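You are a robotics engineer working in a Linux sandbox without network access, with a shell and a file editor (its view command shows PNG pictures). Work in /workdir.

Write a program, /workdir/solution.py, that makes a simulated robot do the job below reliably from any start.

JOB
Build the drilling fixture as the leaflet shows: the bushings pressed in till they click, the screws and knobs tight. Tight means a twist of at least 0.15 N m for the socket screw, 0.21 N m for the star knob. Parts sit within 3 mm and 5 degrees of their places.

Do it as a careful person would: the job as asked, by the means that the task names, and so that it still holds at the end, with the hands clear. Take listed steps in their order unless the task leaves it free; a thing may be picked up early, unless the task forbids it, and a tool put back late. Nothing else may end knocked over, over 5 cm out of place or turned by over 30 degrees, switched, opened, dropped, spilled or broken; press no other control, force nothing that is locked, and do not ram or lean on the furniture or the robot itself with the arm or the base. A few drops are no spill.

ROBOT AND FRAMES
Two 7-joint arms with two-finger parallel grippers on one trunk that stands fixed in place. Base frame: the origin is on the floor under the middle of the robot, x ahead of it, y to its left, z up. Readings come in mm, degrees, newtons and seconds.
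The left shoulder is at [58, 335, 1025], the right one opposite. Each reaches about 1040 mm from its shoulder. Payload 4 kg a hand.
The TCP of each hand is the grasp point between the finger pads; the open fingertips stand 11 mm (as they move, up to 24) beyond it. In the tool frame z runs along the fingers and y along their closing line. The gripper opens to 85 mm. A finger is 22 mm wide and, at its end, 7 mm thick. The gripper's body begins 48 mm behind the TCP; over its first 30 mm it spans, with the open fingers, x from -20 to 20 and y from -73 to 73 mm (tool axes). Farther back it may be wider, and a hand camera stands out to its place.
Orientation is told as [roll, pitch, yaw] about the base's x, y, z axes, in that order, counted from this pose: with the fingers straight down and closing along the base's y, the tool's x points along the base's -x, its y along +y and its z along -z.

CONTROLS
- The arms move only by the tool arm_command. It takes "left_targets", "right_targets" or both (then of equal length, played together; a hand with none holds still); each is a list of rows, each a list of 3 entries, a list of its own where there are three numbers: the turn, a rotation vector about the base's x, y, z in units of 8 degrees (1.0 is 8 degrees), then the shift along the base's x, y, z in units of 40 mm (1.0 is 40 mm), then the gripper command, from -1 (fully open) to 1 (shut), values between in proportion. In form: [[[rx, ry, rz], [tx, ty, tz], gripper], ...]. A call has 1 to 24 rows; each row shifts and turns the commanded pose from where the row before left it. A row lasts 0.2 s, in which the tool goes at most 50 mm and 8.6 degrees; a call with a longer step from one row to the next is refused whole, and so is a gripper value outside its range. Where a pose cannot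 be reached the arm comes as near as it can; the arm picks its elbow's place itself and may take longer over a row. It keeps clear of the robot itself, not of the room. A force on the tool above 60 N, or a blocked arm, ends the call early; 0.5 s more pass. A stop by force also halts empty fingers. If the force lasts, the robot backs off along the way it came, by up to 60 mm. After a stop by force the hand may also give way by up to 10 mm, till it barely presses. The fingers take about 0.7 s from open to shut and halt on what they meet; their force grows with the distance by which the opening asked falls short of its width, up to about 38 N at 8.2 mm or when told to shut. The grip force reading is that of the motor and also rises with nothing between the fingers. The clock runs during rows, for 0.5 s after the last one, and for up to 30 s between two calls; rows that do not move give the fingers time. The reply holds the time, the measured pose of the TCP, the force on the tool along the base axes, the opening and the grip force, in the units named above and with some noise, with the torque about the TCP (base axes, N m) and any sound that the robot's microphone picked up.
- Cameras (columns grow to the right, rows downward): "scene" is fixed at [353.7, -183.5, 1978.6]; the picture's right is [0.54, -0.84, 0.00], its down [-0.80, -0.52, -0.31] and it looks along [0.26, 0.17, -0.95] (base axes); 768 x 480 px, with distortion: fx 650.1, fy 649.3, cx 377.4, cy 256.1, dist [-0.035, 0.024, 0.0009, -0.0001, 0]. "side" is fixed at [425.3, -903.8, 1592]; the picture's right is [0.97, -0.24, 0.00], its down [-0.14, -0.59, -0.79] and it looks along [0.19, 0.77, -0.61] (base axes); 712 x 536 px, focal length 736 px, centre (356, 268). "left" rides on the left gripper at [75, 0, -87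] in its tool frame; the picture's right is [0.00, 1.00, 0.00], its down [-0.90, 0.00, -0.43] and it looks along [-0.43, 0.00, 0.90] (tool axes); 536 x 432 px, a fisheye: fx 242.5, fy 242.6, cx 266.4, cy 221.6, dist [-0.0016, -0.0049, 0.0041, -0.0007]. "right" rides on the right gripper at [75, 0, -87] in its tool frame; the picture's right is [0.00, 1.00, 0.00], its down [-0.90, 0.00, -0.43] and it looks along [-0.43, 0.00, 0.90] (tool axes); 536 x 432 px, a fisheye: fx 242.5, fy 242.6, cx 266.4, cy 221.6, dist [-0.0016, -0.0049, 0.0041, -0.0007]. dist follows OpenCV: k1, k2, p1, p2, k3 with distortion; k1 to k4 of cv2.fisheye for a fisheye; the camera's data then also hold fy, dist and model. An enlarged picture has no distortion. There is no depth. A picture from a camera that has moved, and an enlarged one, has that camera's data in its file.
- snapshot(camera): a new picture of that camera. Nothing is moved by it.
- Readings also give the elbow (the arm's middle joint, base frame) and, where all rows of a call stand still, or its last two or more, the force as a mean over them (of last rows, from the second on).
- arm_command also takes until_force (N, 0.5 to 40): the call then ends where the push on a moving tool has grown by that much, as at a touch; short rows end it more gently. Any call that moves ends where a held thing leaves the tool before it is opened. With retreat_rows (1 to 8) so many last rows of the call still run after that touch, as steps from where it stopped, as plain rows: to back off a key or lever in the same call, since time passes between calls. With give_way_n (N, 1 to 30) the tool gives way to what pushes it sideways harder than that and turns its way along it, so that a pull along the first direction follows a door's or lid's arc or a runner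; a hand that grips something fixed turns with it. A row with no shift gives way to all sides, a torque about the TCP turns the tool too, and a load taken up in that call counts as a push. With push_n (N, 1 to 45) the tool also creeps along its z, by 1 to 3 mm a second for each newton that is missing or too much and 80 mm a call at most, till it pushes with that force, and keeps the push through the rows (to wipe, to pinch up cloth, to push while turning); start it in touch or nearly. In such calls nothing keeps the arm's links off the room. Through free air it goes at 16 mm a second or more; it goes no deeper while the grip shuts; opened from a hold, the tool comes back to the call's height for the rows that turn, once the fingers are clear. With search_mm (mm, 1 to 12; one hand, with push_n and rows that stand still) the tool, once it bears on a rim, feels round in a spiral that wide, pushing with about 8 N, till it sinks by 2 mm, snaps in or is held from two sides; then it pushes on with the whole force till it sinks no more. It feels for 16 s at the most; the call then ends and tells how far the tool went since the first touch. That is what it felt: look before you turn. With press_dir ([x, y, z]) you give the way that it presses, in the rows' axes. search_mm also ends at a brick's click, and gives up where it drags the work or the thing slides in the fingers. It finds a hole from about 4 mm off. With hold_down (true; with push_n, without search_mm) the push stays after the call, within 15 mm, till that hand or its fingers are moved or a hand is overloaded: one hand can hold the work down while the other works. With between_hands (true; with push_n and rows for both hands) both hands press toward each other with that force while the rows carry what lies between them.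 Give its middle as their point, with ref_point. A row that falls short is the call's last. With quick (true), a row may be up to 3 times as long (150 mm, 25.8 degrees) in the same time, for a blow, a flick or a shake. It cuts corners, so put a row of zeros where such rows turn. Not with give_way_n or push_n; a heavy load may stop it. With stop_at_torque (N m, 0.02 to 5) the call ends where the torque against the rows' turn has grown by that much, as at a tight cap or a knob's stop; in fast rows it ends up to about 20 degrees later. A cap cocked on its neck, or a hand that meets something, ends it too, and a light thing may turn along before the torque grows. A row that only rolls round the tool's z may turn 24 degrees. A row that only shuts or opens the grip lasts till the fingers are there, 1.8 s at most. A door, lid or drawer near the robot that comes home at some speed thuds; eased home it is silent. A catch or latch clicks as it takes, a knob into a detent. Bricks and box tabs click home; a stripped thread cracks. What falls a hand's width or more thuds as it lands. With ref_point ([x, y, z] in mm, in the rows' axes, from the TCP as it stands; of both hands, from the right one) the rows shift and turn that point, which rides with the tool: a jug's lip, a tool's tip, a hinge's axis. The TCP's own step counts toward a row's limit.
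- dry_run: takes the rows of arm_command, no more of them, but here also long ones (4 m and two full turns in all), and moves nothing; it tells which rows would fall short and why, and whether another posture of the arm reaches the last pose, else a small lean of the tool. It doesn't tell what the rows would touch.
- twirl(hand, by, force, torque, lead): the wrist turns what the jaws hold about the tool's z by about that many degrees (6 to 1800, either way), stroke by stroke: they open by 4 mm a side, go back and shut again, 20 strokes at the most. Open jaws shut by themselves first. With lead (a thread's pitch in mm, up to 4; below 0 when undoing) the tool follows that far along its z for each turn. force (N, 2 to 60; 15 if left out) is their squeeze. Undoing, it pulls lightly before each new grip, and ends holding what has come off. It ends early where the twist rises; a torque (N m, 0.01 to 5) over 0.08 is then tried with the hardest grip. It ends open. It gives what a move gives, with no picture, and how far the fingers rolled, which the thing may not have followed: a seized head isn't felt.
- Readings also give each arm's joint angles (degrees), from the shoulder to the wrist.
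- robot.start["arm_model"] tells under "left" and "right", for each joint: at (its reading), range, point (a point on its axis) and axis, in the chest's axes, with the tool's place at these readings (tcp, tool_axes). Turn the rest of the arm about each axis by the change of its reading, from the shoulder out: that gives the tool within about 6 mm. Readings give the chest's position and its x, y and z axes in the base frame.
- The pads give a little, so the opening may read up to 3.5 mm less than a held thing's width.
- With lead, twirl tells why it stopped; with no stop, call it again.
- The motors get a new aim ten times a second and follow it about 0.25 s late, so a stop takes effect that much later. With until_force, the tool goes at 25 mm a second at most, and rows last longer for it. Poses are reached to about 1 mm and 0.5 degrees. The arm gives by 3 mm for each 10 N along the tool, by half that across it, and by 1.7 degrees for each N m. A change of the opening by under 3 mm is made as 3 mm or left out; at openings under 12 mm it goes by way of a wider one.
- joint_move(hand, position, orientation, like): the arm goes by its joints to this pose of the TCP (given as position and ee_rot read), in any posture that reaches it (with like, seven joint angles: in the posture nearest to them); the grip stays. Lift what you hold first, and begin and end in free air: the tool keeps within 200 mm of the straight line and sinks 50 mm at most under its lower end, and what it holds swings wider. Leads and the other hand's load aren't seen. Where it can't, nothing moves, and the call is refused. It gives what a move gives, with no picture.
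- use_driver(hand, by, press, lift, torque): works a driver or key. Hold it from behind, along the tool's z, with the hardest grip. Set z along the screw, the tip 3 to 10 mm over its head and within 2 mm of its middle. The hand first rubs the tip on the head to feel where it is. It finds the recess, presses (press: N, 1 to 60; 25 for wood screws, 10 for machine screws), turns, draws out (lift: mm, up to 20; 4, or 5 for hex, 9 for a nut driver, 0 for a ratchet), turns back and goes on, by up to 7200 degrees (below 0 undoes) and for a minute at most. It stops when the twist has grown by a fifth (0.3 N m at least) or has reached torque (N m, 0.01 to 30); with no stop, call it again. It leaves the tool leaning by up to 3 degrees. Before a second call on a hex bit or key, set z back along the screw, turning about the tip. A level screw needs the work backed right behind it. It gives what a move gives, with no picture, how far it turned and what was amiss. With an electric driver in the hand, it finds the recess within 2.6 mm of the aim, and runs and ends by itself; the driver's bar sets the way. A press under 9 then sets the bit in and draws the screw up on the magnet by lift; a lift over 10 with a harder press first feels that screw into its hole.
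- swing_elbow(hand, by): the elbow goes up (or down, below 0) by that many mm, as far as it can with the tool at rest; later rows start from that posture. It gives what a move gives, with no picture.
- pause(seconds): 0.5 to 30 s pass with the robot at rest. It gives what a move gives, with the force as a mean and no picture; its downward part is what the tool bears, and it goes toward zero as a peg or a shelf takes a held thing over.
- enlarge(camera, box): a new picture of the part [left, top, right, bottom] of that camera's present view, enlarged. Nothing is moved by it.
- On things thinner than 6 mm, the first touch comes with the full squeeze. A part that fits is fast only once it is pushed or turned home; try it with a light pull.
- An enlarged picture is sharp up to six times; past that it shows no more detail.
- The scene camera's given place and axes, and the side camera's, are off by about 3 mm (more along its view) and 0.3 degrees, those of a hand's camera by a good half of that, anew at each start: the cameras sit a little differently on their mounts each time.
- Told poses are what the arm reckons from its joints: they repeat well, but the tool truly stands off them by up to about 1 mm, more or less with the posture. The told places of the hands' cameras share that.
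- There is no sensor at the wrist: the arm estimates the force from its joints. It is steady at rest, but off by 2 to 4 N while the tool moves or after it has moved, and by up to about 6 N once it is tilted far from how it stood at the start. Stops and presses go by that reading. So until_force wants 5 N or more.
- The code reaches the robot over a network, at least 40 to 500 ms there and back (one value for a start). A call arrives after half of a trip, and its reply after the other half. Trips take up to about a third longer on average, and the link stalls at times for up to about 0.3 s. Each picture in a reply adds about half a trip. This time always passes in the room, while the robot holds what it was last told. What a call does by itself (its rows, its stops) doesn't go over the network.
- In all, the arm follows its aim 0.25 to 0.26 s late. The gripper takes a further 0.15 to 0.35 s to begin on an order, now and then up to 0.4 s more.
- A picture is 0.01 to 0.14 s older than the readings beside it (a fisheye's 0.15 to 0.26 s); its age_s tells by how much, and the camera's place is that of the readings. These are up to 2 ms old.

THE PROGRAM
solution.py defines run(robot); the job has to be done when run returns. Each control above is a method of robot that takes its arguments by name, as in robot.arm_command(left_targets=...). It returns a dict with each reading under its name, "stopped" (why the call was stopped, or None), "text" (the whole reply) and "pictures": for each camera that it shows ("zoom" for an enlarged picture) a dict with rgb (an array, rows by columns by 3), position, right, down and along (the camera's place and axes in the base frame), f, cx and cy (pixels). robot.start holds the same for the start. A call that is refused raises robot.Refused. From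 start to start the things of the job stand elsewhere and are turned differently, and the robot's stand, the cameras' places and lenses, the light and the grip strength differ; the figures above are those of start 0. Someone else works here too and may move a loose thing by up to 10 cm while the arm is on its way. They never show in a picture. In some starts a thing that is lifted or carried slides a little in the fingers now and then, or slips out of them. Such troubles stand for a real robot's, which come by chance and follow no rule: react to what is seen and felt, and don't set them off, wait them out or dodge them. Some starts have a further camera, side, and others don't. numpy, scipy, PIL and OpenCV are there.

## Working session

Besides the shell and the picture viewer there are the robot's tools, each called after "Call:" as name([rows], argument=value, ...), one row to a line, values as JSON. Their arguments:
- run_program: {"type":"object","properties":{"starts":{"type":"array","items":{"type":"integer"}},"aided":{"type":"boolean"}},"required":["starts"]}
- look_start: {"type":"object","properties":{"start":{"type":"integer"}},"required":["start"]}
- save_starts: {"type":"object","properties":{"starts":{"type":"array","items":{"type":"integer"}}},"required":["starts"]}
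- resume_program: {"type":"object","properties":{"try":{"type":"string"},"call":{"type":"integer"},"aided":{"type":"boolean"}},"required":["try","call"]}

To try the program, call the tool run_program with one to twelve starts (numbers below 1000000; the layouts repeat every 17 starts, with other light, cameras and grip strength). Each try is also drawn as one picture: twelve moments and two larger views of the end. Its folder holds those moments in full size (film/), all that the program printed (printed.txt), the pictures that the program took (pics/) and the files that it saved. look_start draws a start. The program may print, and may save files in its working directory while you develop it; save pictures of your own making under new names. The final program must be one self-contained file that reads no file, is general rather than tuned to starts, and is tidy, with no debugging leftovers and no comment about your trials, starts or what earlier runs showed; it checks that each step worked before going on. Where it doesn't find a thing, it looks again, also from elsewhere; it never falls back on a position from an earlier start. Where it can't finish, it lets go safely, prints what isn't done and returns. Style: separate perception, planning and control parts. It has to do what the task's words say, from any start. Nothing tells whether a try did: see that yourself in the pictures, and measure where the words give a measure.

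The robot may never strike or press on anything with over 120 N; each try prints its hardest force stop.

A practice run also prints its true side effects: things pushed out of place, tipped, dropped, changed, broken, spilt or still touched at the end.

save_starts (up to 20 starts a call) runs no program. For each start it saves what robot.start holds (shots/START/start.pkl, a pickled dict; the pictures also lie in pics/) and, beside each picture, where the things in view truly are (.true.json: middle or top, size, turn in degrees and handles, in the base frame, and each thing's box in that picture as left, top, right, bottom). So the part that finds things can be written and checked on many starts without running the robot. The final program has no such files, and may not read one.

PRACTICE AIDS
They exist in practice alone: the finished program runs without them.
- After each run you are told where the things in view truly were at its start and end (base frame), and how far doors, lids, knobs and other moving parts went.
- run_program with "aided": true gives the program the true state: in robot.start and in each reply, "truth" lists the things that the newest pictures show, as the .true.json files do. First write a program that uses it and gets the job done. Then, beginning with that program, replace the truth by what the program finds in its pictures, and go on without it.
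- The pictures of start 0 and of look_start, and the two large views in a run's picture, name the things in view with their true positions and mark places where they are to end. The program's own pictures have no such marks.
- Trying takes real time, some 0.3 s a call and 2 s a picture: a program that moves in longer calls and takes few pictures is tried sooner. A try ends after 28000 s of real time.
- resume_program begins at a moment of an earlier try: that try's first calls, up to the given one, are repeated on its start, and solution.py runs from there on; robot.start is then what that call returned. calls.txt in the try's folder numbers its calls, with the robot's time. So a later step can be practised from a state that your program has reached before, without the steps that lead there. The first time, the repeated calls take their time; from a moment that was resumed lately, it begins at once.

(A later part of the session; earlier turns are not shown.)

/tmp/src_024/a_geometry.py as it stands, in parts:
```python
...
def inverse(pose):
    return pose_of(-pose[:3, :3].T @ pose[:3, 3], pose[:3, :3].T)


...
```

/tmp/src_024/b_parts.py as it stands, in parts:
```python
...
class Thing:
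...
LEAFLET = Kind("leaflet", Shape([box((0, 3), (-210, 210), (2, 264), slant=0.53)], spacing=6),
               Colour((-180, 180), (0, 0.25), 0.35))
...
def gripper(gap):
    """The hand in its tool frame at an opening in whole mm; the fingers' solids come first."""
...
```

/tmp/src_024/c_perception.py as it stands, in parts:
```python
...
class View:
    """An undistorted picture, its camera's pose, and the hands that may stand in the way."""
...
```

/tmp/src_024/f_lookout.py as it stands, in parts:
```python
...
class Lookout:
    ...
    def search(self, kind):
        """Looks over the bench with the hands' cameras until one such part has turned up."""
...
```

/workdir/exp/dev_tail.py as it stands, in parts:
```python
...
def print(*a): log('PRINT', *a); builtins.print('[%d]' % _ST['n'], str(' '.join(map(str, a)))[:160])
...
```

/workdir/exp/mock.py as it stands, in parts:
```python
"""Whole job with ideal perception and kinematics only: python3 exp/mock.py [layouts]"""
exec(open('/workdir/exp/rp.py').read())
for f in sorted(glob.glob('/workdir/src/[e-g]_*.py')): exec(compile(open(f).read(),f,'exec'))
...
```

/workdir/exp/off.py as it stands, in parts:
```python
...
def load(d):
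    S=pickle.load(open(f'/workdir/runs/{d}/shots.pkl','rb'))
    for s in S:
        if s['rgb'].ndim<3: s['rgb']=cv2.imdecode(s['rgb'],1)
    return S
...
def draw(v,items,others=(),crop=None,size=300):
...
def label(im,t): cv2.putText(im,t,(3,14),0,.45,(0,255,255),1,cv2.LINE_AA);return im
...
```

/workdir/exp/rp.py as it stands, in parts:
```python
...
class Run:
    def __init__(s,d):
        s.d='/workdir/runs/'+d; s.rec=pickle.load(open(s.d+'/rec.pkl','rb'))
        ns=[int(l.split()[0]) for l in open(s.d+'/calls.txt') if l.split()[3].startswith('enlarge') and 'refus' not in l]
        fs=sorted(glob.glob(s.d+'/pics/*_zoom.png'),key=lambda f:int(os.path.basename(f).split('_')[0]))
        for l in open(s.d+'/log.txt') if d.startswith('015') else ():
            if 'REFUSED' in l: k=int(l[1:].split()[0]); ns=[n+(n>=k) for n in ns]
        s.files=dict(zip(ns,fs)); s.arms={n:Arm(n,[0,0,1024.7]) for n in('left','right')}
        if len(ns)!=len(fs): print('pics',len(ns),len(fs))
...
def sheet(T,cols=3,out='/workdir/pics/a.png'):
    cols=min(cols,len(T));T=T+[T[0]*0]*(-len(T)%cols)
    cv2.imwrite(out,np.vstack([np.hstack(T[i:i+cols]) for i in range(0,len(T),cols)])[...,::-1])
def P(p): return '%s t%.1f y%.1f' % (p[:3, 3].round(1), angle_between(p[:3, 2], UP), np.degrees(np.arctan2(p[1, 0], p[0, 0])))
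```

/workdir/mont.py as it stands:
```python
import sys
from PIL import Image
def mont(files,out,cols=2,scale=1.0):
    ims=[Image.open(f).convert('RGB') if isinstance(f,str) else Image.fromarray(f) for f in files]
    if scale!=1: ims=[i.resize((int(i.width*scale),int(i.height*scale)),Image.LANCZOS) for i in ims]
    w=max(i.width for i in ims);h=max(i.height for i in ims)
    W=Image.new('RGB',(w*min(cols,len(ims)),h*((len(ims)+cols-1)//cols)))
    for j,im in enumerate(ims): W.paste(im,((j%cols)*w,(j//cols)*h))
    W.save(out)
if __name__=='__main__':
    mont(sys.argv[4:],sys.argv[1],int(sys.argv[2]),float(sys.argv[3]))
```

View /workdir/runs/024_start113/film.png

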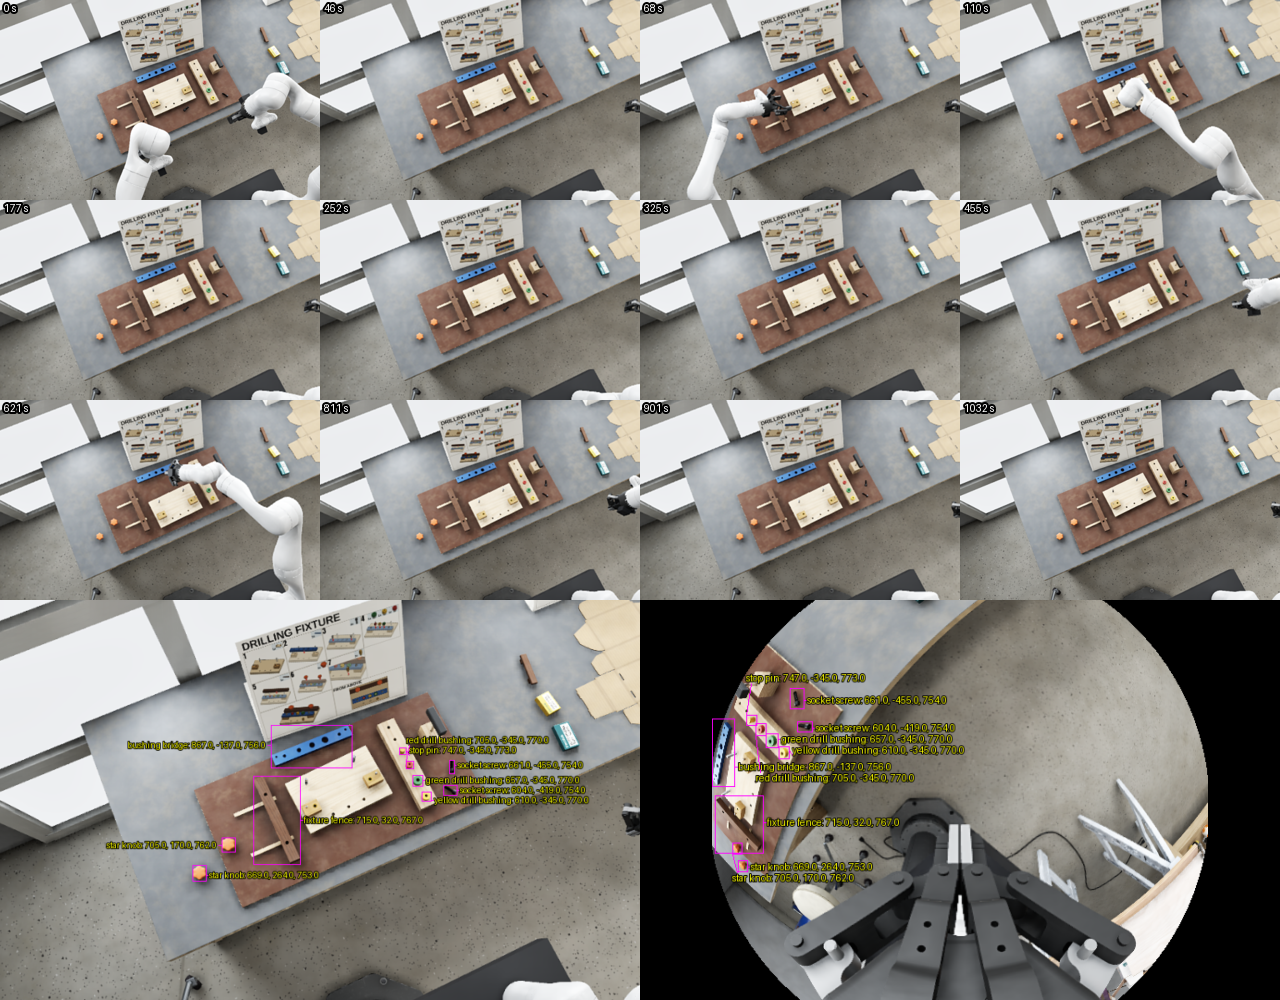

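```bash
cd /workdir; cat src/c_perception.py
```

```text
# ======================================================================================
# Perception: finding shapes in pictures and fitting their edges
# ======================================================================================

DIRECTIONS = circle(16)[:8]     # the directions in which edge strength is mapped
SURE, LIKELY = 0.8, 0.55        # credits at which a sighting needs no rival, and counts at all


class View:
    """An undistorted picture, its camera's pose, and the hands that may stand in the way."""

    def __init__(self, picture, camera, focus, hands=()):
        self.camera = camera
        self.f = picture["f"]
        self.centre = np.array([picture["cx"], picture["cy"]]) - 0.5
        self.image = cv2.GaussianBlur(picture["rgb"].astype(np.float32) / 255, (0, 0), 0.8)
        self.size = np.array(self.image.shape[1::-1])
        self.scale = self.f / max(apply(inverse(camera), focus)[2], 30)     # pixels per mm
        self.hands = list(hands)
        self.maps = {}

    @property
    def eye(self):
        return self.camera[:3, 3]

    def project(self, points):
        local = apply(inverse(self.camera), points)
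        return self.f * local[..., :2] / np.maximum(local[..., 2:], 1) + self.centre

    def rays(self, pixels):
        return unit(np.c_[(pixels - self.centre) / self.f, np.ones(len(pixels))]) @ self.camera[:3, :3].T

    def contains(self, pixels, border=3):
        return ((pixels > border) & (pixels < self.size - 1 - border)).all(axis=-1)

    def likeness(self, colour):
        """For each pixel, from 0 to 1, how well it has a colour; black is judged by its surroundings."""
        if colour not in self.maps:
            hue, saturation, brightness = cv2.split(cv2.cvtColor(self.image, cv2.COLOR_RGB2HSV))
            if colour is BLACK:
                span = int(16 * self.scale) | 1
                around = cv2.morphologyEx(brightness, cv2.MORPH_CLOSE, np.ones((span, span), np.uint8))
                around = np.minimum(around, 0.45) + 0.02
                like = ramp((brightness + 0.02) / around, 0.75, 0.45) * ramp(brightness * saturation / around, 0.22, 0.12)
            else:
                off = np.abs((hue - np.mean(colour.hue) + 180) % 360 - 180) - np.ptp(colour.hue) / 2
                glare = ramp(brightness, 0.85, 1)
                like = (ramp(off - 12 * glare ** 2, 6, 0)
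                        * ramp(saturation * (1 + glare) - colour.saturation[0], -0.12, 0)
                        * ramp(saturation - colour.saturation[1], 0.12, 0)
                        * ramp(brightness - colour.brightness, -0.12, 0))
            self.maps[colour] = like.astype(np.float32)
        return self.maps[colour]

    def edge_strength(self, slack):
        """For each of DIRECTIONS and each pixel, from 0 to 255, how clear an edge runs within slack pixels."""
        if slack not in self.maps:
            smooth = cv2.GaussianBlur(self.image, (0, 0), max(0.5, 0.25 * self.scale))
            dx, dy = (cv2.Sobel(smooth, -1, i, 1 - i, scale=0.25) for i in (1, 0))
            xx, xy, yy = (dx * dx).sum(axis=2), (dx * dy).sum(axis=2), (dy * dy).sum(axis=2)
            contrast = np.sqrt(xx + yy) * max(1, 0.25 * self.scale) / (smooth.mean(axis=2) + 0.1)
            disc = cv2.getStructuringElement(cv2.MORPH_ELLIPSE, (2 * slack + 1,) * 2)
            clarity = 255 * ramp(contrast, 0.05, 0.25)
            shares = ((c * c * xx + 2 * c * s * xy + s * s * yy) / (xx + yy + 1e-9) for c, s in DIRECTIONS.tolist())
            self.maps[slack] = np.array([cv2.dilate((clarity * ramp(share, 0.7, 0.93)).astype(np.uint8), disc)
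                                         for share in shares])
        return self.maps[slack]


def sample(image, pixels):
    pixels = pixels.astype(np.float32)
    return cv2.remap(image, pixels[..., 0], pixels[..., 1], cv2.INTER_LINEAR, borderMode=cv2.BORDER_REPLICATE)


class Outline:
    """The edge points of a thing that a view should show, with their places in the picture."""

    def __init__(self, kind, pose, view, others=(), most=400):
        shape = kind.shape
        index, contour = shape.visible_edges(apply(inverse(pose), view.eye))
        thinned = np.linspace(0, len(index) - 1, min(most, len(index))).astype(int)
        index, contour = index[thinned], contour[thinned]
        points = apply(pose, shape.points[index])
        pixels = view.project(points)
        shown = view.contains(pixels) if others is not None else np.ones(len(index), bool)
        for other in [] if others is None else list(others) + view.hands:
            into = inverse(other.pose)
            shown[shown] = ~other.kind.shape.hides(apply(into, points[shown]), apply(into, view.eye), shrink=0.8)
        self.kind, self.view = kind, view
        self.share_shown = shown.sum() / max(len(shown), 1)
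        index, points, self.pixels = index[shown], points[shown], pixels[shown]
        self.local = shape.points[index]
        self.contour = contour[shown]
        self.bounds_colour = self.contour & shape.tinted[index]
        along = unit(view.project(points + 0.1 * shape.tangents[index] @ pose[:3, :3].T) - self.pixels)
        outward = view.project(points + 0.1 * shape.faces[index].sum(axis=1) @ pose[:3, :3].T) - self.pixels
        across = along[:, ::-1] * (1, -1)
        self.normals = across * np.where((across * outward).sum(axis=1) < 0, -1, 1)[:, None]

    def edges_nearby(self, width, keep=4):
        """Offsets along the normals, in pixels, of the clearest edges within a width, and their clarity."""
        view, count = self.view, len(self.pixels)
        step = max(0.5, width / 40)
        offsets = np.arange(-width - 2 * step, width + 2.1 * step, step)
        line = self.pixels[:, None] + offsets[:, None] * self.normals[:, None]
        aside = max(1.0, 0.25 * view.scale)
        strips = [sample(view.image, line + k * aside * self.normals[:, None, ::-1] * (1, -1)) for k in (-1, 0, 1)]
        profile = sum(strips) / 3
        slope = np.linalg.norm(profile[:, 2:] - profile[:, :-2], axis=2) / step
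        drift = np.linalg.norm(strips[2] - strips[0], axis=2)[:, 2:-2] / aside
        before, here, after = slope[:, :-2], slope[:, 1:-1], slope[:, 2:]
        contrast = here / (profile[:, 2:-2].mean(axis=2) + 0.1)
        clarity = ((here >= before) & (here > after)) * ramp(drift / (here + 1e-6), 0.9, 0.45)
        clarity = clarity * (0.7 * ramp(contrast, 0.04, 0.14) + 0.3 * ramp(contrast, 0.14, 0.5))
        like = sample(view.likeness(self.kind.colour), line)
        reach = int(np.ceil(2 / step))
        like = np.pad(like, ((0, 0), (reach, reach)), mode="edge")
        fall = (like[:, :-2 * reach] - like[:, 2 * reach:])[:, 2:-2]
        clarity = clarity * np.where(self.bounds_colour[:, None], np.interp(fall, (-0.5, 0, 0.5), (0.3, 0.8, 1)), 0.8)
        places = offsets[2:-2] + 0.5 * step * (before - after) / np.minimum(before - 2 * here + after, -1e-9)
        best = np.argsort(-clarity, axis=1)[:, :keep]
        rows = np.arange(count)[:, None]
        return np.clip(places[rows, best], -2 * width, 2 * width), clarity[rows, best]

    def gradients(self, pose, pivot):
        """Change of each point's offset with a shift of the thing and a turn about a pivot."""
        view, points = self.view, apply(pose, self.local)
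        local = apply(inverse(view.camera), points)
        slant = -(self.normals * local[:, :2]).sum(axis=1) / local[:, 2]
        shift = (np.c_[self.normals, slant] * view.f / local[:, 2:]) @ view.camera[:3, :3].T
        return np.c_[shift, np.radians(np.cross(points - pivot, shift))]

    def runs_along(self, other):
        """Which of the points lie on another outline."""
        gaps = (self.pixels[:, None] - other.pixels) / self.view.scale
        return ((np.abs((gaps * other.normals).sum(axis=2)) < 2) & (np.abs(gaps).max(axis=2) < 4)
                & (np.abs(self.normals @ other.normals.T) > 0.98)).any(axis=1)

    def agreement(self, rivals=(), tolerance=0.4):
        """The share of the points that lie on an edge of the picture, not counting the edges of rival outlines."""
        if len(self.pixels) < 12:
            return 0.0
        near = max(1.0, tolerance * self.view.scale)
        offsets, clarity = self.edges_nearby(2 * near)
        found = (ramp(clarity, 0.1, 0.5) * ramp(np.abs(offsets), 1.6 * near, 0.8 * near)).max(axis=1)
        weights = np.where(self.contour, 1, 0.25)
        for rival in rivals:
            weights[self.runs_along(rival)] = 0.01
        return float(np.average(found, weights=weights))


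def spread(shift, tilt, spin, axes=np.eye(3)):
    """How unsure a pose is: shifts along the axes, tilts about the first two, a spin about the third."""
    sizes = np.r_[np.broadcast_to(shift, 3), np.broadcast_to(tilt, 2), spin]
    return np.kron(np.eye(2), axes) * sizes


def fit(kind, guess, views, doubt, reach, others=()):
    """The pose near a guess at which a thing's edges meet those of the pictures, sought within reach mm."""
    pivot = apply(guess, kind.shape.middle)
    change, pose = np.zeros(6), guess
    while True:
        rows = []
        for view in views:
            outline = Outline(kind, pose, view, others)
            if len(outline.pixels) >= 6:
                width = max(2.0, reach * view.scale)
                rows.append((outline.gradients(pose, apply(pose, kind.shape.middle)) @ doubt,
                             *outline.edges_nearby(width), np.full(len(outline.pixels), width)))
        if not rows:
            return pose
        slopes, offsets, clarity, widths = (np.concatenate(column) for column in zip(*rows))
        step = np.zeros(6)
        for narrowing in np.geomspace(0.7, 0.2, 8):
            blur = np.maximum(widths * narrowing, 0.5)[:, None]
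            weights = clarity * np.exp(-0.5 * ((offsets - (slopes @ step)[:, None]) / blur) ** 2)
            weights = weights ** 2 / ((weights ** 2).sum(axis=1, keepdims=True) + 0.02) / (2 * blur) ** 2
            normal = slopes.T @ (slopes * weights.sum(axis=1, keepdims=True)) + np.eye(6)
            step = np.linalg.solve(normal, slopes.T @ (weights * offsets).sum(axis=1) - change)
        change += step
        twist = doubt @ change
        pose = shifted(turned(guess, turn(twist[3:]), pivot), twist[:3])
        if reach < max(0.6, 1.5 / max(view.scale for view in views)):
            return pose
        reach *= 0.55


def agreement(kind, pose, views, others=()):
    """How well the pictures bear out a pose, from 0 to 1; little of it in view counts against it."""
    outlines = [Outline(kind, pose, view, others) for view in views]
    shown = np.array([o.share_shown for o in outlines])
    rivals = [t for t in others if kind in BARS and t.kind in (BOARD, BASE)]
    scores = np.array([o.agreement([Outline(t.kind, t.pose, o.view, (), 1500) for t in rivals]) for o in outlines])
    return float(scores @ shown / max(shown.sum(), 1e-6) * np.interp(shown.max(), (0.1, 0.3, 0.8), (0, 0.8, 1)))


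def attitudes(kind):
    """Rotations in which a thing may be lying, in steps that suit its size."""
    for tilt in kind.tilts:
        span = kind.symmetry if tilt % 180 == 0 else 360
        step = 12 if kind.small else 2
        for yaw in range(0, max(span, 1), step):
            yield turn(UP * yaw) @ turn(EX * tilt)


def likely_spots(kind, view, world, step):
    """Points on the known surfaces, step mm apart, over which the picture has the thing's colour."""
    stride = max(1, round(step * view.scale))
    span = max(1, round(min(0.6 * kind.shape.size[:2].min(), 30) * view.scale))
    like = cv2.blur(view.likeness(kind.colour), (span, span))
    pixels = np.argwhere(like[::stride, ::stride] >= (0 if kind is BOARD else 0.35))[:, ::-1] * stride
    rays = view.rays(pixels)
    along, met = world.cast(view.eye, view.eye + 2500 * rays)
    bearing = np.array([not t.kind.small and t.kind is not LEAFLET for t in world.things] + [False])
    usable = bearing[met] & (rays[:, 2] < -0.3)
    return view.eye + 2500 * along[usable, None] * rays[usable]


def edge_scores(kind, view, rotation, middles, step):
    """For each place of its middle, how well the outline of a thing so turned meets edges."""
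    strength = view.edge_strength(max(1, round(0.6 * step * view.scale)))
    origins = middles - rotation @ kind.shape.middle
    outline = Outline(kind, pose_of(origins.mean(axis=0), rotation), view, None, 64)
    direction = np.abs(outline.normals @ DIRECTIONS.T).argmax(axis=1)
    pixels = view.project(origins[:, None] + outline.local @ rotation.T)
    inside = view.contains(pixels)
    u, v = np.moveaxis(np.rint(pixels * inside[..., None]).astype(int), -1, 0)
    return (strength[direction, v, u] * inside).sum(axis=1) / 255 / (inside.sum(axis=1) + 16)


def ranked(scored):
    """Entries that begin with a score, the highest first."""
    return sorted(scored, key=lambda entry: -entry[0])


def best_distinct(kind, scored, apart, count):
    """The best poses among (score, middle, rotation) that differ in place or in direction."""
    chosen, axis = [], 2 if kind.small else 1
    for _, middle, rotation in ranked(scored):
        rivals = [r for m, r in chosen if length(m - middle) < apart]
        if len(rivals) < 3 and all(angle_between(r[:, axis], rotation[:, axis]) > 25 for r in rivals):
            chosen.append((middle, rotation))
        if len(chosen) == count:
            break
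    return [pose_of(middle - rotation @ kind.shape.middle, rotation) for middle, rotation in chosen]


def rough_poses(kind, view, spots, step, count):
    """The few poses over some spots at which a thing's outline best meets edges."""
    cells = np.unique(np.floor(spots[:, :2] / (70 * step)), axis=0, return_inverse=True)[1].ravel()
    scored = []
    for cell in np.unique(cells):
        ground = spots[cells == cell]
        upward = (view.eye - ground) / (view.eye - ground)[:, 2:]
        for rotation in attitudes(kind):
            middles = ground - upward * ((kind.shape.corners - kind.shape.middle) @ rotation[2]).min()
            scores = edge_scores(kind, view, rotation, middles, step)
            scored += [(scores[i], middles[i], rotation) for i in np.argsort(-scores)[:3]]
    return best_distinct(kind, scored, 5 * step, count)


def lay_along_sight(kind, pose, eye, world):
    """The resting pose that looks the same from the eye."""
    sight = apply(pose, kind.shape.middle) - eye
    rest = pose
    for _ in range(2):
        rise = (apply(world.settle(kind, rest), kind.shape.middle) - apply(pose, kind.shape.middle))[2]
        rest = shifted(pose, sight * rise / sight[2])
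    return world.settle(kind, rest)


def colour_share(kind, pose, view, others=()):
    """How much of the thing's coloured body, as far as it is in view, shows its colour."""
    corners = view.project(apply(pose, kind.shape.corners))
    low, high = np.maximum(corners.min(axis=0), 0), np.minimum(corners.max(axis=0), view.size - 1)
    pixels = np.stack(np.meshgrid(*np.linspace(low, high, 24).T), axis=-1).reshape(-1, 2)
    ends, into = view.eye + 2500 * view.rays(pixels), inverse(pose)
    entries = np.array([s.entry(apply(into, view.eye), apply(into, ends)) for s in kind.shape.solids])
    tinted = np.array([s.tinted for s in kind.shape.solids])[entries.argmin(axis=0)]
    unhidden = entries.min(axis=0) < World(list(others) + view.hands).cast(view.eye, ends)[0]
    pixels = pixels[tinted & unhidden & view.contains(pixels, 0)]
    return float(sample(view.likeness(kind.colour), pixels[None]).mean()) if len(pixels) else 0.0


def credit(kind, pose, views, others=(), expected=False):
    """How well edges and colour bear out a pose, from 0 to 1; colour counts less if the thing is expected there."""
    colour = max(colour_share(kind, pose, view, others) for view in views)
    weight = np.interp(colour, (0, 0.3), (0.55, 1)) if expected else ramp(colour, 0.1, 0.5)
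    return agreement(kind, pose, views, others) * float(weight)


def find(kind, view, world, near=None, within=np.inf):
    """(Credit, pose) of what looks like such a thing at rest, best first."""
    step = max(1.5 if kind.small else kind.shape.radius / 28, 2 / view.scale)
    spots = likely_spots(kind, view, world, step)
    if near is not None:
        spots = spots[np.linalg.norm((spots - near)[:, :2], axis=1) < within]
    sightings = []
    for pose in rough_poses(kind, view, spots, step, 6):
        if kind in PARTS:
            pose = lay_along_sight(kind, pose, view.eye, world)
        doubt = spread((step, step, 0.3), 1, 10) if kind.small else spread((step, step, 0.5), 0.1, 2)
        pose = fit(kind, pose, [view], doubt, 1.5 * step, world.things)
        sightings.append((credit(kind, pose, [view], world.things), pose))
    return ranked(sightings)


def refit(kind, guess, views, doubt, others=()):
    """(Credit, pose) of a thing that may be off a guess by three times the doubt in any respect."""
    step = 2.0 if kind.small else 3.0

    def fitted(start):
        pose = fit(kind, start, views, doubt, 2 * step, others)
        return credit(kind, pose, views, others, True), pose

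    best = fitted(guess)
    if best[0] > SURE:
        return best
    offsets = 6 * qmc.Halton(3, scramble=False).random(401)[1:] - 3
    middles = apply(guess, kind.shape.middle) + offsets @ doubt[:3, :3].T
    scored = []
    for vector in offsets[:40] @ doubt[3:, 3:].T:
        rotation = turn(vector) @ guess[:3, :3]
        scores = sum(edge_scores(kind, view, rotation, middles, step) for view in views)
        scored += [(scores[i], middles[i], rotation) for i in np.argsort(-scores)[:3]]
    return ranked([best] + [fitted(pose) for pose in best_distinct(kind, scored, step, 5)])[0]


def find_slid(thing, view, others=()):
    """(Credit, pose) of the places to which a thing that stands level may have been slid."""
    kind, ground = thing.kind, World([Thing(BENCH, shifted(thing.pose, thing.kind.shape.corners[:, 2].min() * UP))])
    poses = [fit(kind, pose, [view], spread((4, 4, 0), 0, 1), 5, others)
             for _, pose in find(kind, view, ground, thing.middle, 200) if pose_gap(pose, thing.pose)[1] < 60]
    return [(credit(kind, pose, [view], others, True), pose) for pose in poses]


def fit_askew(kind, guess, views, others=()):
    """(Credit, pose) of a bar that looks much like a guess in the first view, but may be propped up or rolled over."""
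    middle, eye = kind.shape.middle, views[0].eye
    ends = apply(guess, middle + np.outer((0.5, -0.5), EY * kind.shape.size[1]))
    upward = (eye - ends) / (eye - ends)[:, 2:]
    rises, asides = np.mgrid[-16:33:4, -4:5:2].reshape(2, -1, 1)
    middles = ends.mean(axis=0) + rises * upward.mean(axis=0) + asides * unit(np.cross(guess[:3, 1], UP))

    def placed(prop, roll):
        along = ends[0] - ends[1] + prop * upward.sum(axis=0)
        rotation = swing(guess[:3, 1], along) @ guess[:3, :3] @ turn(roll * EY)
        scores = sum(edge_scores(kind, view, rotation, middles, 3) for view in views)
        scores -= (np.abs(rises[:, 0]) + abs(prop)) / 1500
        return scores.max(), pose_of(middles[scores.argmax()] - rotation @ middle, rotation)

    starts = ranked(ranked(placed(prop, roll) for prop in range(-28, 29, 4))[0] for roll in range(-90, 90, 15))
    poses = [fit(kind, start, views, spread(3, (2, 6), 2, start[:3, :3]), 6, others) for _, start in starts[:8]]
    best = max(poses, key=lambda pose: credit(kind, pose, views, others))
    flips = [turned(best, turn(180 * axis), apply(best, middle)) for axis in (0 * UP, *best[:3, :3].T)]
    best = max(flips, key=lambda pose: credit(kind, pose, views, others) + pose[2, 2] / 100)
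    return credit(kind, best, views, others), best


def solve_mount(cameras, seen):
    """The error of a hand camera's told pose, and the pose of a level thing seen from several sides."""
    marks = np.c_[circle(4) * 75, np.full(4, 18)]
    rough = levelled(seen[0])

    def unpack(x):
        return pose_of(x[:3], turn(x[3:6])), rough @ pose_of(x[6:9], turn(x[9] * UP))

    def misfits(x):
        mount, pose = unpack(x)
        offsets = [apply(camera @ mount @ inverse(camera) @ one, marks) - apply(pose, marks)
                   for camera, one in zip(cameras, seen)]
        return np.r_[np.ravel(offsets), x[:3] / 3, x[3:6] / 0.2]

    return unpack(least_squares(misfits, np.zeros(10), loss="soft_l1").x)
```

```bash
cd /workdir; cat exp/off.py; for d in runs/0{17,18,19,20,22,23,24}_*; do [ -f $d/log.txt ] && echo "$(basename $d) $(grep -m1 'find leaflet' $d/log.txt | sed 's/.*find leaflet//' | cut -c1-60) | $(grep -m1 'refit leaflet' $d/log.txt | sed 's/.*refit leaflet//' | cut -c1-45)"; done; ls shots
```

```text
import sys,pickle,glob,time; sys.path.insert(0,'/workdir')
for f in sorted(glob.glob('/workdir/src/[a-d]_*.py')): exec(compile(open(f).read(),f,'exec'))
from mont import mont
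np.set_printoptions(precision=2,suppress=True,linewidth=200)
R0=np.diag([-1.,1,-1])
STARTS=(0,1,3,5,6,7,8,10,12,14,15,16)
def load(d):
    S=pickle.load(open(f'/workdir/runs/{d}/shots.pkl','rb'))
    for s in S:
        if s['rgb'].ndim<3: s['rgb']=cv2.imdecode(s['rgb'],1)
    return S
def tool(s,h=None):
    h=h or s['cam'];st=s['state'];return pose_of(st[h+'_position'],Rotation.from_euler('xyz',st[h+'_ee_rot'],degrees=True).as_matrix()@R0)
def cam(s):
    return pose_of(s['position'],Rotation.from_matrix(np.stack([s['right'],s['down'],s['along']],1)).as_matrix())
def view(s,focus,C=None):
    if 'dist' in s:
        K=np.array([[s['f'],0,s['cx']-.5],[0,s['fy'],s['cy']-.5],[0,0,1]]);K2=K.copy();K2[1,1]=s['f'];s=dict(s,rgb=cv2.undistort(s['rgb'],K,s['dist'],None,K2))
    hands=[Thing(gripper(round(s['state'][h+'_finger_gap'])),tool(s,h)) for h in('left','right')]
    v=View(s,cam(s) if C is None else C,np.array(focus,float),hands);v.rgb=s['rgb'];return v
def draw(v,items,others=(),crop=None,size=300):
    k=2 if crop is None else 1
    im=(v.rgb if hasattr(v,'rgb') else (v.image*255).astype(np.uint8)).copy();o=np.zeros(2);k=1
    if crop is not None:
        c=v.project(np.array(crop[0],float));r=crop[1]*v.scale;k=size/2/r;o=c-r
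        im=cv2.warpAffine(im,np.array([[k,0,-o[0]*k],[0,k,-o[1]*k]]),(size,size),flags=cv2.INTER_CUBIC)
    for kind,pose in items:
        for u in (Outline(kind,pose,v,others,250).pixels-o)*k: cv2.circle(im,(int(u[0]*16),int(u[1]*16)),10,(255,0,255),-1,cv2.LINE_AA,4)
    return im
def label(im,t): cv2.putText(im,t,(3,14),0,.45,(0,255,255),1,cv2.LINE_AA);return im
TN={'bushing bridge':BRIDGE,'fixture fence':FENCE,'stop pin':PIN,'socket screw':SCREW,'star knob':KNOB,'red drill bushing':RED,'yellow drill bushing':YELLOW,'green drill bushing':GREEN}
def setup(st):
    S=load(f'009_start{st}');TR=S[0]['truth'];Y=[t for t in TR if 'red' in t['name']][0]['centre'][1]+195
    w=World();w.add(BENCH,pose_of([715,Y,740]));w.add(BOARD,pose_of([715,Y,749]));Bt=pose_of([725,Y,749]);w.add(BASE,Bt)
    t=[t for x in S for t in x['truth'] or [] if 'fixture leaflet' in t['name']][0]
    w.add(LEAFLET,pose_of([*t['centre'][:2],740],turn([0,0,t['yaw']+90]))@pose_of([-96.5,0,0]))
    sb=[s for s in S if s['tag']=='base'][0];vb=view(sb,Bt[:3,3])
    B=find(BASE,vb,World(w.things[:1]),Bt[:3,3],30)[0][1];B=fit(BASE,B,[vb],spread((5,5,15),.01,2),5)
    return S,TR,Y,w,Bt@inverse(B)@vb.camera
017_start25  [0.78 0.57 0.36] [936.  -80.7 739. ] t0.1 y2.3 (8.7s) | 
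017_start26  [0.54 0.53 0.45] [739.7 420.7 739.3] t0.3 y-89.9 (6.1s) | 
017_start29  [0.88 0.54 0.46] [ 951.9 -184.1  740.6] t0.1 y2.9 (6.1s) | 
017_start30  [0.86 0.52 0.27] [ 956.3 -154.   741.3] t0.0 y1.0 (6.4s) | 
017_start32  [0.76 0.54 0.39] [ 980.8 -102.6  744.6] t0.1 y-5.6 (5.0s) | 
017_start33  [0.77 0.54 0.42] [961.5 -70.1 742.7] t0.0 y-2.6 (5.2s) | 
017_start41  [0.71 0.54 0.53] [981.7  57.  737.4] t0.1 y0.9 (6.3s) | 
018_start18  | 
018_start21  [0.84 0.4  0.33] [ 953.7 -195.7  737.3] t0.1 y-6.5 (6.2s) | 
018_start23  [0.78 0.35 0.3 ] [ 935.6 -166.6  744.1] t0.1 y1.1 (4.7s) | 
018_start27  [0.75 0.31 0.26] [ 968.9 -167.   736.1] t0.1 y7.0 (6.6s) | 
018_start31  [0.84 0.48 0.47] [975.4 -27.3 745.1] t0.1 y4.3 (7.7s) | 
018_start36  [0.81 0.5  0.43] [947.   29.  749.4] t0.1 y1.6 (7.8s) | 
018_start39  [0.69 0.5  0.37] [960.5  40.  733.3] t0.1 y2.5 (7.0s) | 
020_start106  [0.73 0.49 0.41] [ 957.5 -205.8  739.6] t0.1 y-5.3 (7.9s) | 
020_start109  [0.85 0.43 0.42] [973.1  56.4 738.6] t0.4 y1.3 (4.4s) | 
020_start112  [0.75 0.47 0.39] [ 952.9 -164.3  739.2] t0.1 y6.8 (13.1s) | 
020_start113  [0.55 0.46 0.43] [1076.2 -169.   733. ] t0.2 y151.9 (7.1s) | 
020_start116  [0.84 0.51 0.46] [981.4 -25.  738.8] t0.0 y4.4 (4.4s) | 
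020_start18  [0.75 0.56 0.41] [ 954.8 -158.8  738.9] t0.0 y6.6 (10.5s) | 
020_start36  [0.81 0.5  0.43] [946.9  29.  749.6] t0.1 y1.6 (7.9s) | 
022_start207  [0.79 0.47 0.34] [ 952.2 -228.5  747.2] t0.1 y1.0 (4.8s) |  0.72 [ 949.7 -234.6  740.5] t0.0 y0.8 d[-0.0
022_start208  [0.84 0.38 0.34] [ 970.2 -205.6  737.9] t0.2 y-7.0 (7.0s) |  0.81 [ 963.2 -200.8  740.6] t0.0 y-7.0 d[ 0.
022_start209  [0.49 0.45 0.42] [823.2 330.  744.4] t0.0 y-89.8 (3.7s) |  0.58 [963.9  38.4 741.1] t0.0 y1.2 d[-0.04 -
022_start210  [0.85 0.41 0.41] [ 944.7 -165.9  736.2] t0.1 y0.8 (8.6s) |  0.78 [ 935.2 -166.7  740.9] t0.0 y0.6 d[ 0.0
022_start211  [0.68 0.6  0.51] [977.8  52.3 742.2] t0.1 y0.6 (6.6s) |  0.71 [977.2  48.3 740.4] t0.0 y1.0 d[ 0.23 -
022_start215  [0.86 0.4  0.25] [ 922.8 -238.8  740.5] t0.1 y-4.3 (5.8s) |  0.74 [ 918.3 -237.4  740.4] t0.0 y-4.4 d[-0.
022_start220  [0.83 0.37 0.34] [953.8 -67.4 732.9] t0.2 y-3.3 (4.3s) |  0.75 [956.1 -69.6 740.7] t0.0 y-2.6 d[-0.16 
023_start219  [0.44 0.43 0.42] [940.6 -85.6 744. ] t0.1 y-5.5 (8.1s) | 
023_start221  [0.83 0.48 0.42] [948.5 -42.2 737.5] t0.1 y3.2 (5.2s) |  0.80 [948.  -42.3 740.7] t0.0 y3.2 d[-0.03 -
023_start227  [0.85 0.68 0.52] [ 928.4 -169.6  738.3] t0.0 y0.5 (7.8s) |  0.77 [ 924.4 -166.2  740.6] t0.0 y0.5 d[ 0.0
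023_start236  [0.85 0.47 0.33] [974.6 -93.2 747.2] t0.2 y-5.7 (6.9s) |  0.76 [970.7 -96.4 740.7] t0.0 y-5.5 d[ 0.02 
023_start244  [0.53 0.45 0.42] [ 910.8 -161.8  721.7] t0.1 y0.2 (7.8s) |  0.71 [ 933.9 -165.5  740.5] t0.0 y0.2 d[ 0.1
023_start261  [0.84 0.52 0.46] [ 935.9 -170.7  735.7] t0.1 y1.1 (5.6s) |  0.73 [ 934.2 -167.6  740.5] t0.0 y0.9 d[ 0.0
024_start112  [0.75 0.35 0.35] [ 953.1 -164.3  739. ] t0.1 y6.7 (11.8s) |  0.78 [ 962.3 -166.4  740.4] t0.0 y6.6 d[-0.0
024_start113  [0.55 0.46 0.44] [1076.3 -168.6  733. ] t0.1 y151.8 (7.0s) |  0.35 [ 863.6 -233.7  740.4] t0.0 y4.9 d[5.45
024_start116  [0.84 0.5  0.46] [981.4 -25.1 738.7] t0.0 y4.4 (4.6s) |  0.78 [976.  -21.5 740.6] t0.0 y4.5 d[-0.08 -
024_start230  [0.88 0.57 0.55] [ 953.8 -184.8  741.4] t0.1 y10.5 (5.3s) |  0.77 [ 947.4 -182.8  740.6] t0.0 y10.7 d[-0.
024_start233  [0.78 0.54 0.45] [ 956.6 -179.8  738.2] t0.1 y3.6 (5.7s) |  0.75 [ 958.3 -178.2  740.5] t0.0 y3.5 d[-0.1
024_start240  [0.73 0.72 0.66] [943.   24.3 740.4] t0.1 y0.6 (9.8s) |  0.77 [951.3  23.4 740.5] t0.0 y1.3 d[0.   0.
024_start36  [0.81 0.5  0.44] [947.   29.1 749.4] t0.1 y1.6 (6.2s) |  0.76 [951.1  23.6 740.8] t0.0 y1.3 d[0.08 0.
0
1
10
100
101
102
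103
104
105
106
107
108
109
11
110
111
112
113
114
115
116
117
118
119
12
13
14
15
16
2
3
4
5
6
7
8
9
```

```bash
cd /workdir; export OMP_NUM_THREADS=1; cat > exp/leaf0.py <<'E'
exec(open('/workdir/exp/rp.py').read())
import re
out={}
for d in sorted(glob.glob('runs/0[12][0-9]_*')):
    if not os.path.exists(d+'/rec.pkl') or d<'runs/015': continue
    try:
        R=Run(d[5:]);ls=[l for l in open(d+'/log.txt') if 'find leaflet' in l]
        if not ls: continue
        i=int(re.search(r'#(\d+)',ls[0])[1]);_,a,r=R[i];v=a[1]
        b=R[i-1][2][0][1]
        out[d[5:]]=dict(png=cv2.imencode('.png',v.rgb)[1],pic=dict(f=v.f,cx=v.centre[0]+.5,cy=v.centre[1]+.5),camera=v.camera,scale=v.scale,bench=a[2].things[0].pose,near=a[3],board=b,res=r,hands=[h.pose for h in v.hands])
        print(d,v.size,round(v.scale,2),'%.2f'%r[0][0],P(inverse(b)@r[0][1]),flush=True)
    except Exception as e: print(d,'ERR',repr(e))
pickle.dump(out,open('exp/leaf.pkl','wb'))
E
timeout 550 python exp/leaf0.py; python - <<'E'
import json,glob
for s in list(range(17)):
    for f in glob.glob(f'/workdir/shots/{s}/**/*scene*.true.json',recursive=True):
        T=json.load(open(f));T=T if isinstance(T,list) else T.get('things',T)
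        print(s,[(t['name'],t.get('centre'),t.get('yaw')) for t in T if 'leaflet' in t['name'] or 'red' in t['name']])
E
```

```text
runs/015_start1 [768 480] 0.45 0.72 [246.2  -8.3 -10.1] t0.1 y5.0
runs/015_start10 [768 480] 0.45 0.86 [250.5 -15.   -9.6] t0.1 y6.8
runs/015_start14 [768 480] 0.51 0.66 [257.2 -76.5  -9.4] t0.1 y6.0
runs/015_start4 [768 480] 0.47 0.91 [249.1 -52.7  -9.6] t0.2 y-6.7
runs/015_start6 [768 480] 0.48 0.79 [ 219.3 -116.    -9.2] t0.0 y0.7
runs/015_start7 [768 480] 0.48 0.74 [263.2   5.3 -10. ] t0.1 y1.2
runs/016_start17 [768 480] 0.55 0.76 [234.3   6.4 -10.2] t0.1 y3.0
runs/016_start19 [768 480] 0.49 0.80 [236.9 124.   -9.6] t0.0 y1.1
runs/016_start20 [768 480] 0.46 0.89 [ 227.  -125.4  -10.1] t0.0 y0.7
runs/016_start22 [768 480] 0.54 0.69 [243.7  88.  -10.4] t0.1 y-0.1
runs/016_start24 [768 480] 0.51 0.88 [254.    5.1 -10.2] t0.0 y0.9
runs/016_start28 [768 480] 0.45 0.83 [213.8 -87.6  -9.8] t0.1 y-4.5
runs/017_start25 [768 480] 0.48 0.78 [213.6  64.8  -9.8] t0.1 y2.1
runs/017_start26 [768 480] 0.52 0.54 [ 22.9 571.7 -10. ] t0.4 y-89.8
runs/017_start29 [768 480] 0.44 0.88 [235.2 -27.3 -10.2] t0.0 y3.1
runs/017_start30 [768 480] 0.48 0.86 [ 243.5 -106.2  -10.7] t0.0 y1.1
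runs/017_start32 [768 480] 0.46 0.76 [257.7   7.5  -9.7] t0.2 y-5.3
runs/017_start33 [768 480] 0.53 0.77 [242.5  30.6  -9.9] t0.1 y-2.6
runs/017_start41 [768 480] 0.49 0.71 [262.7   5.9 -10. ] t0.0 y0.9
runs/018_start21 [768 480] 0.53 0.84 [238.3 -48.6 -10.3] t0.1 y-6.8
runs/018_start23 [768 480] 0.49 0.78 [ 220.2 -116.2   -9.5] t0.0 y0.9
runs/018_start27 [768 480] 0.57 0.75 [249.9 -15.   -9.6] t0.2 y7.0
runs/018_start31 [768 480] 0.46 0.84 [262.7 -70.8  -9.3] t0.1 y4.4
runs/018_start36 [768 480] 0.46 0.81 [237.1 123.7  -9.7] t0.1 y1.2
runs/018_start39 [768 480] 0.43 0.69 [243.7  81.7  -9.5] t0.1 y2.6
runs/020_start106 [768 480] 0.59 0.73 [243.3 -52.2  -9.2] t0.0 y-5.3
runs/020_start109 [768 480] 0.51 0.85 [263.    8.8  -9.8] t0.5 y1.2
runs/020_start112 [536 536] 0.26 0.75 [239.6 -15.5 -10.6] t0.1 y6.7
runs/020_start113 [768 480] 0.45 0.55 [367.7 -12.8 -10.6] t0.1 y152.2
runs/020_start116 [768 480] 0.5 0.84 [262.1 -72.6  -9.3] t0.1 y4.6
runs/020_start18 [536 536] 0.26 0.75 [240.9  -9.4 -10.2] t0.1 y6.5
runs/020_start36 [768 480] 0.46 0.81 [237.1 123.6  -9.7] t0.1 y1.2
runs/022_start207 [768 480] 0.5 0.79 [ 236.7 -134.9  -10.4] t0.1 y1.0
runs/022_start208 [768 480] 0.48 0.84 [250.  -51.6  -9.6] t0.2 y-6.9
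runs/022_start209 [768 480] 0.54 0.49 [110.3 381.3 -10.9] t0.1 y-90.0
runs/022_start210 [768 480] 0.47 0.85 [ 222.2 -116.3  -10.3] t0.1 y0.7
runs/022_start211 [768 480] 0.49 0.68 [263.1   5.3  -9.8] t0.0 y1.0
runs/022_start215 [768 480] 0.53 0.86 [204.1 -86.6 -10.2] t0.0 y-4.2
runs/022_start220 [768 480] 0.51 0.83 [242.3  29.8  -9.8] t0.2 y-2.7
runs/023_start219 [768 480] 0.46 0.44 [226.7  14.6 -10.1] t0.1 y-5.3
runs/023_start221 [768 480] 0.51 0.83 [233.5   7.4  -9.6] t0.1 y3.0
runs/023_start227 [768 480] 0.46 0.85 [ 209.3 -115.5  -10.5] t0.0 y0.6
runs/023_start236 [768 480] 0.49 0.85 [257.8   2.4  -9.8] t0.2 y-5.6
runs/023_start244 [768 480] 0.48 0.53 [-60.4 -92.  -11.4] t0.1 y-76.5
runs/023_start261 [768 480] 0.53 0.84 [ 220.3 -118.7   -9.5] t0.1 y0.9
runs/024_start112 [536 536] 0.26 0.75 [239.7 -15.6 -10.6] t0.1 y6.7
runs/024_start113 [768 480] 0.45 0.55 [367.8 -12.3 -10.5] t0.1 y152.2
runs/024_start116 [768 480] 0.5 0.84 [262.1 -72.6  -9.3] t0.1 y4.6
runs/024_start230 [768 480] 0.51 0.88 [232.7 -32.7 -10.1] t0.1 y10.7
runs/024_start233 [768 480] 0.48 0.78 [244.2 -27.1  -9.3] t0.0 y3.3
runs/024_start240 [536 536] 0.26 0.73 [229.4 124.  -10.5] t0.1 y0.8
runs/024_start36 [768 480] 0.46 0.81 [237.3 123.6  -9.8] t0.1 y1.2
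0 [('red drill bushing', [705.0, -245.0, 770.0], -90.0)]
1 [('red drill bushing', [705.0, -345.0, 770.0], -90.0)]
2 [('red drill bushing', [705.0, -295.0, 770.0], -90.0)]
3 [('red drill bushing', [705.0, -295.0, 770.0], -90.0)]
4 [('red drill bushing', [705.0, -345.0, 770.0], -90.0)]
5 [('red drill bushing', [705.0, -245.0, 770.0], -90.0)]
6 [('red drill bushing', [705.0, -245.0, 770.0], -90.0)]
7 [('red drill bushing', [705.0, -145.0, 770.0], -90.0)]
8 [('red drill bushing', [705.0, -345.0, 770.0], -90.0)]
9 [('red drill bushing', [705.0, -345.0, 770.0], -90.0)]
10 [('red drill bushing', [705.0, -345.0, 770.0], -90.0)]
11 [('red drill bushing', [705.0, -345.0, 770.0], -90.0)]
12 [('red drill bushing', [705.0, -345.0, 770.0], -90.0)]
13 [('red drill bushing', [705.0, -245.0, 770.0], -90.0)]
14 [('red drill bushing', [705.0, -145.0, 770.0], -90.0)]
15 [('red drill bushing', [705.0, -295.0, 770.0], -90.0)]
16 [('red drill bushing', [705.0, -295.0, 770.0], -90.0)]
```

```bash
cd /workdir; export OMP_NUM_THREADS=1
cat > exp/leaf1.py <<'E'
exec(open('/workdir/exp/rp.py').read())
D=pickle.load(open('/workdir/exp/leaf.pkl','rb'))
def vw(k):
    d=D[k];rgb=cv2.imdecode(d['png'],1)
    v=View(dict(d['pic'],rgb=rgb),d['camera'],d['near'],[Thing(gripper(85),p) for p in d['hands']]);v.rgb=rgb;v.scale=d['scale'];return v
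E
python - <<'E'
exec(open('/workdir/exp/leaf1.py').read())
T=[]
for k in ('017_start26','024_start113','022_start209','023_start219','023_start244','022_start215'):
    v=vw(k);T.append(label(cv2.resize(draw(v,[(LEAFLET,p) for _,p in D[k]['res'][:2]]),(614,384),interpolation=cv2.INTER_AREA),k))
sheet(T,2)
E
```

```text
(no output)
```

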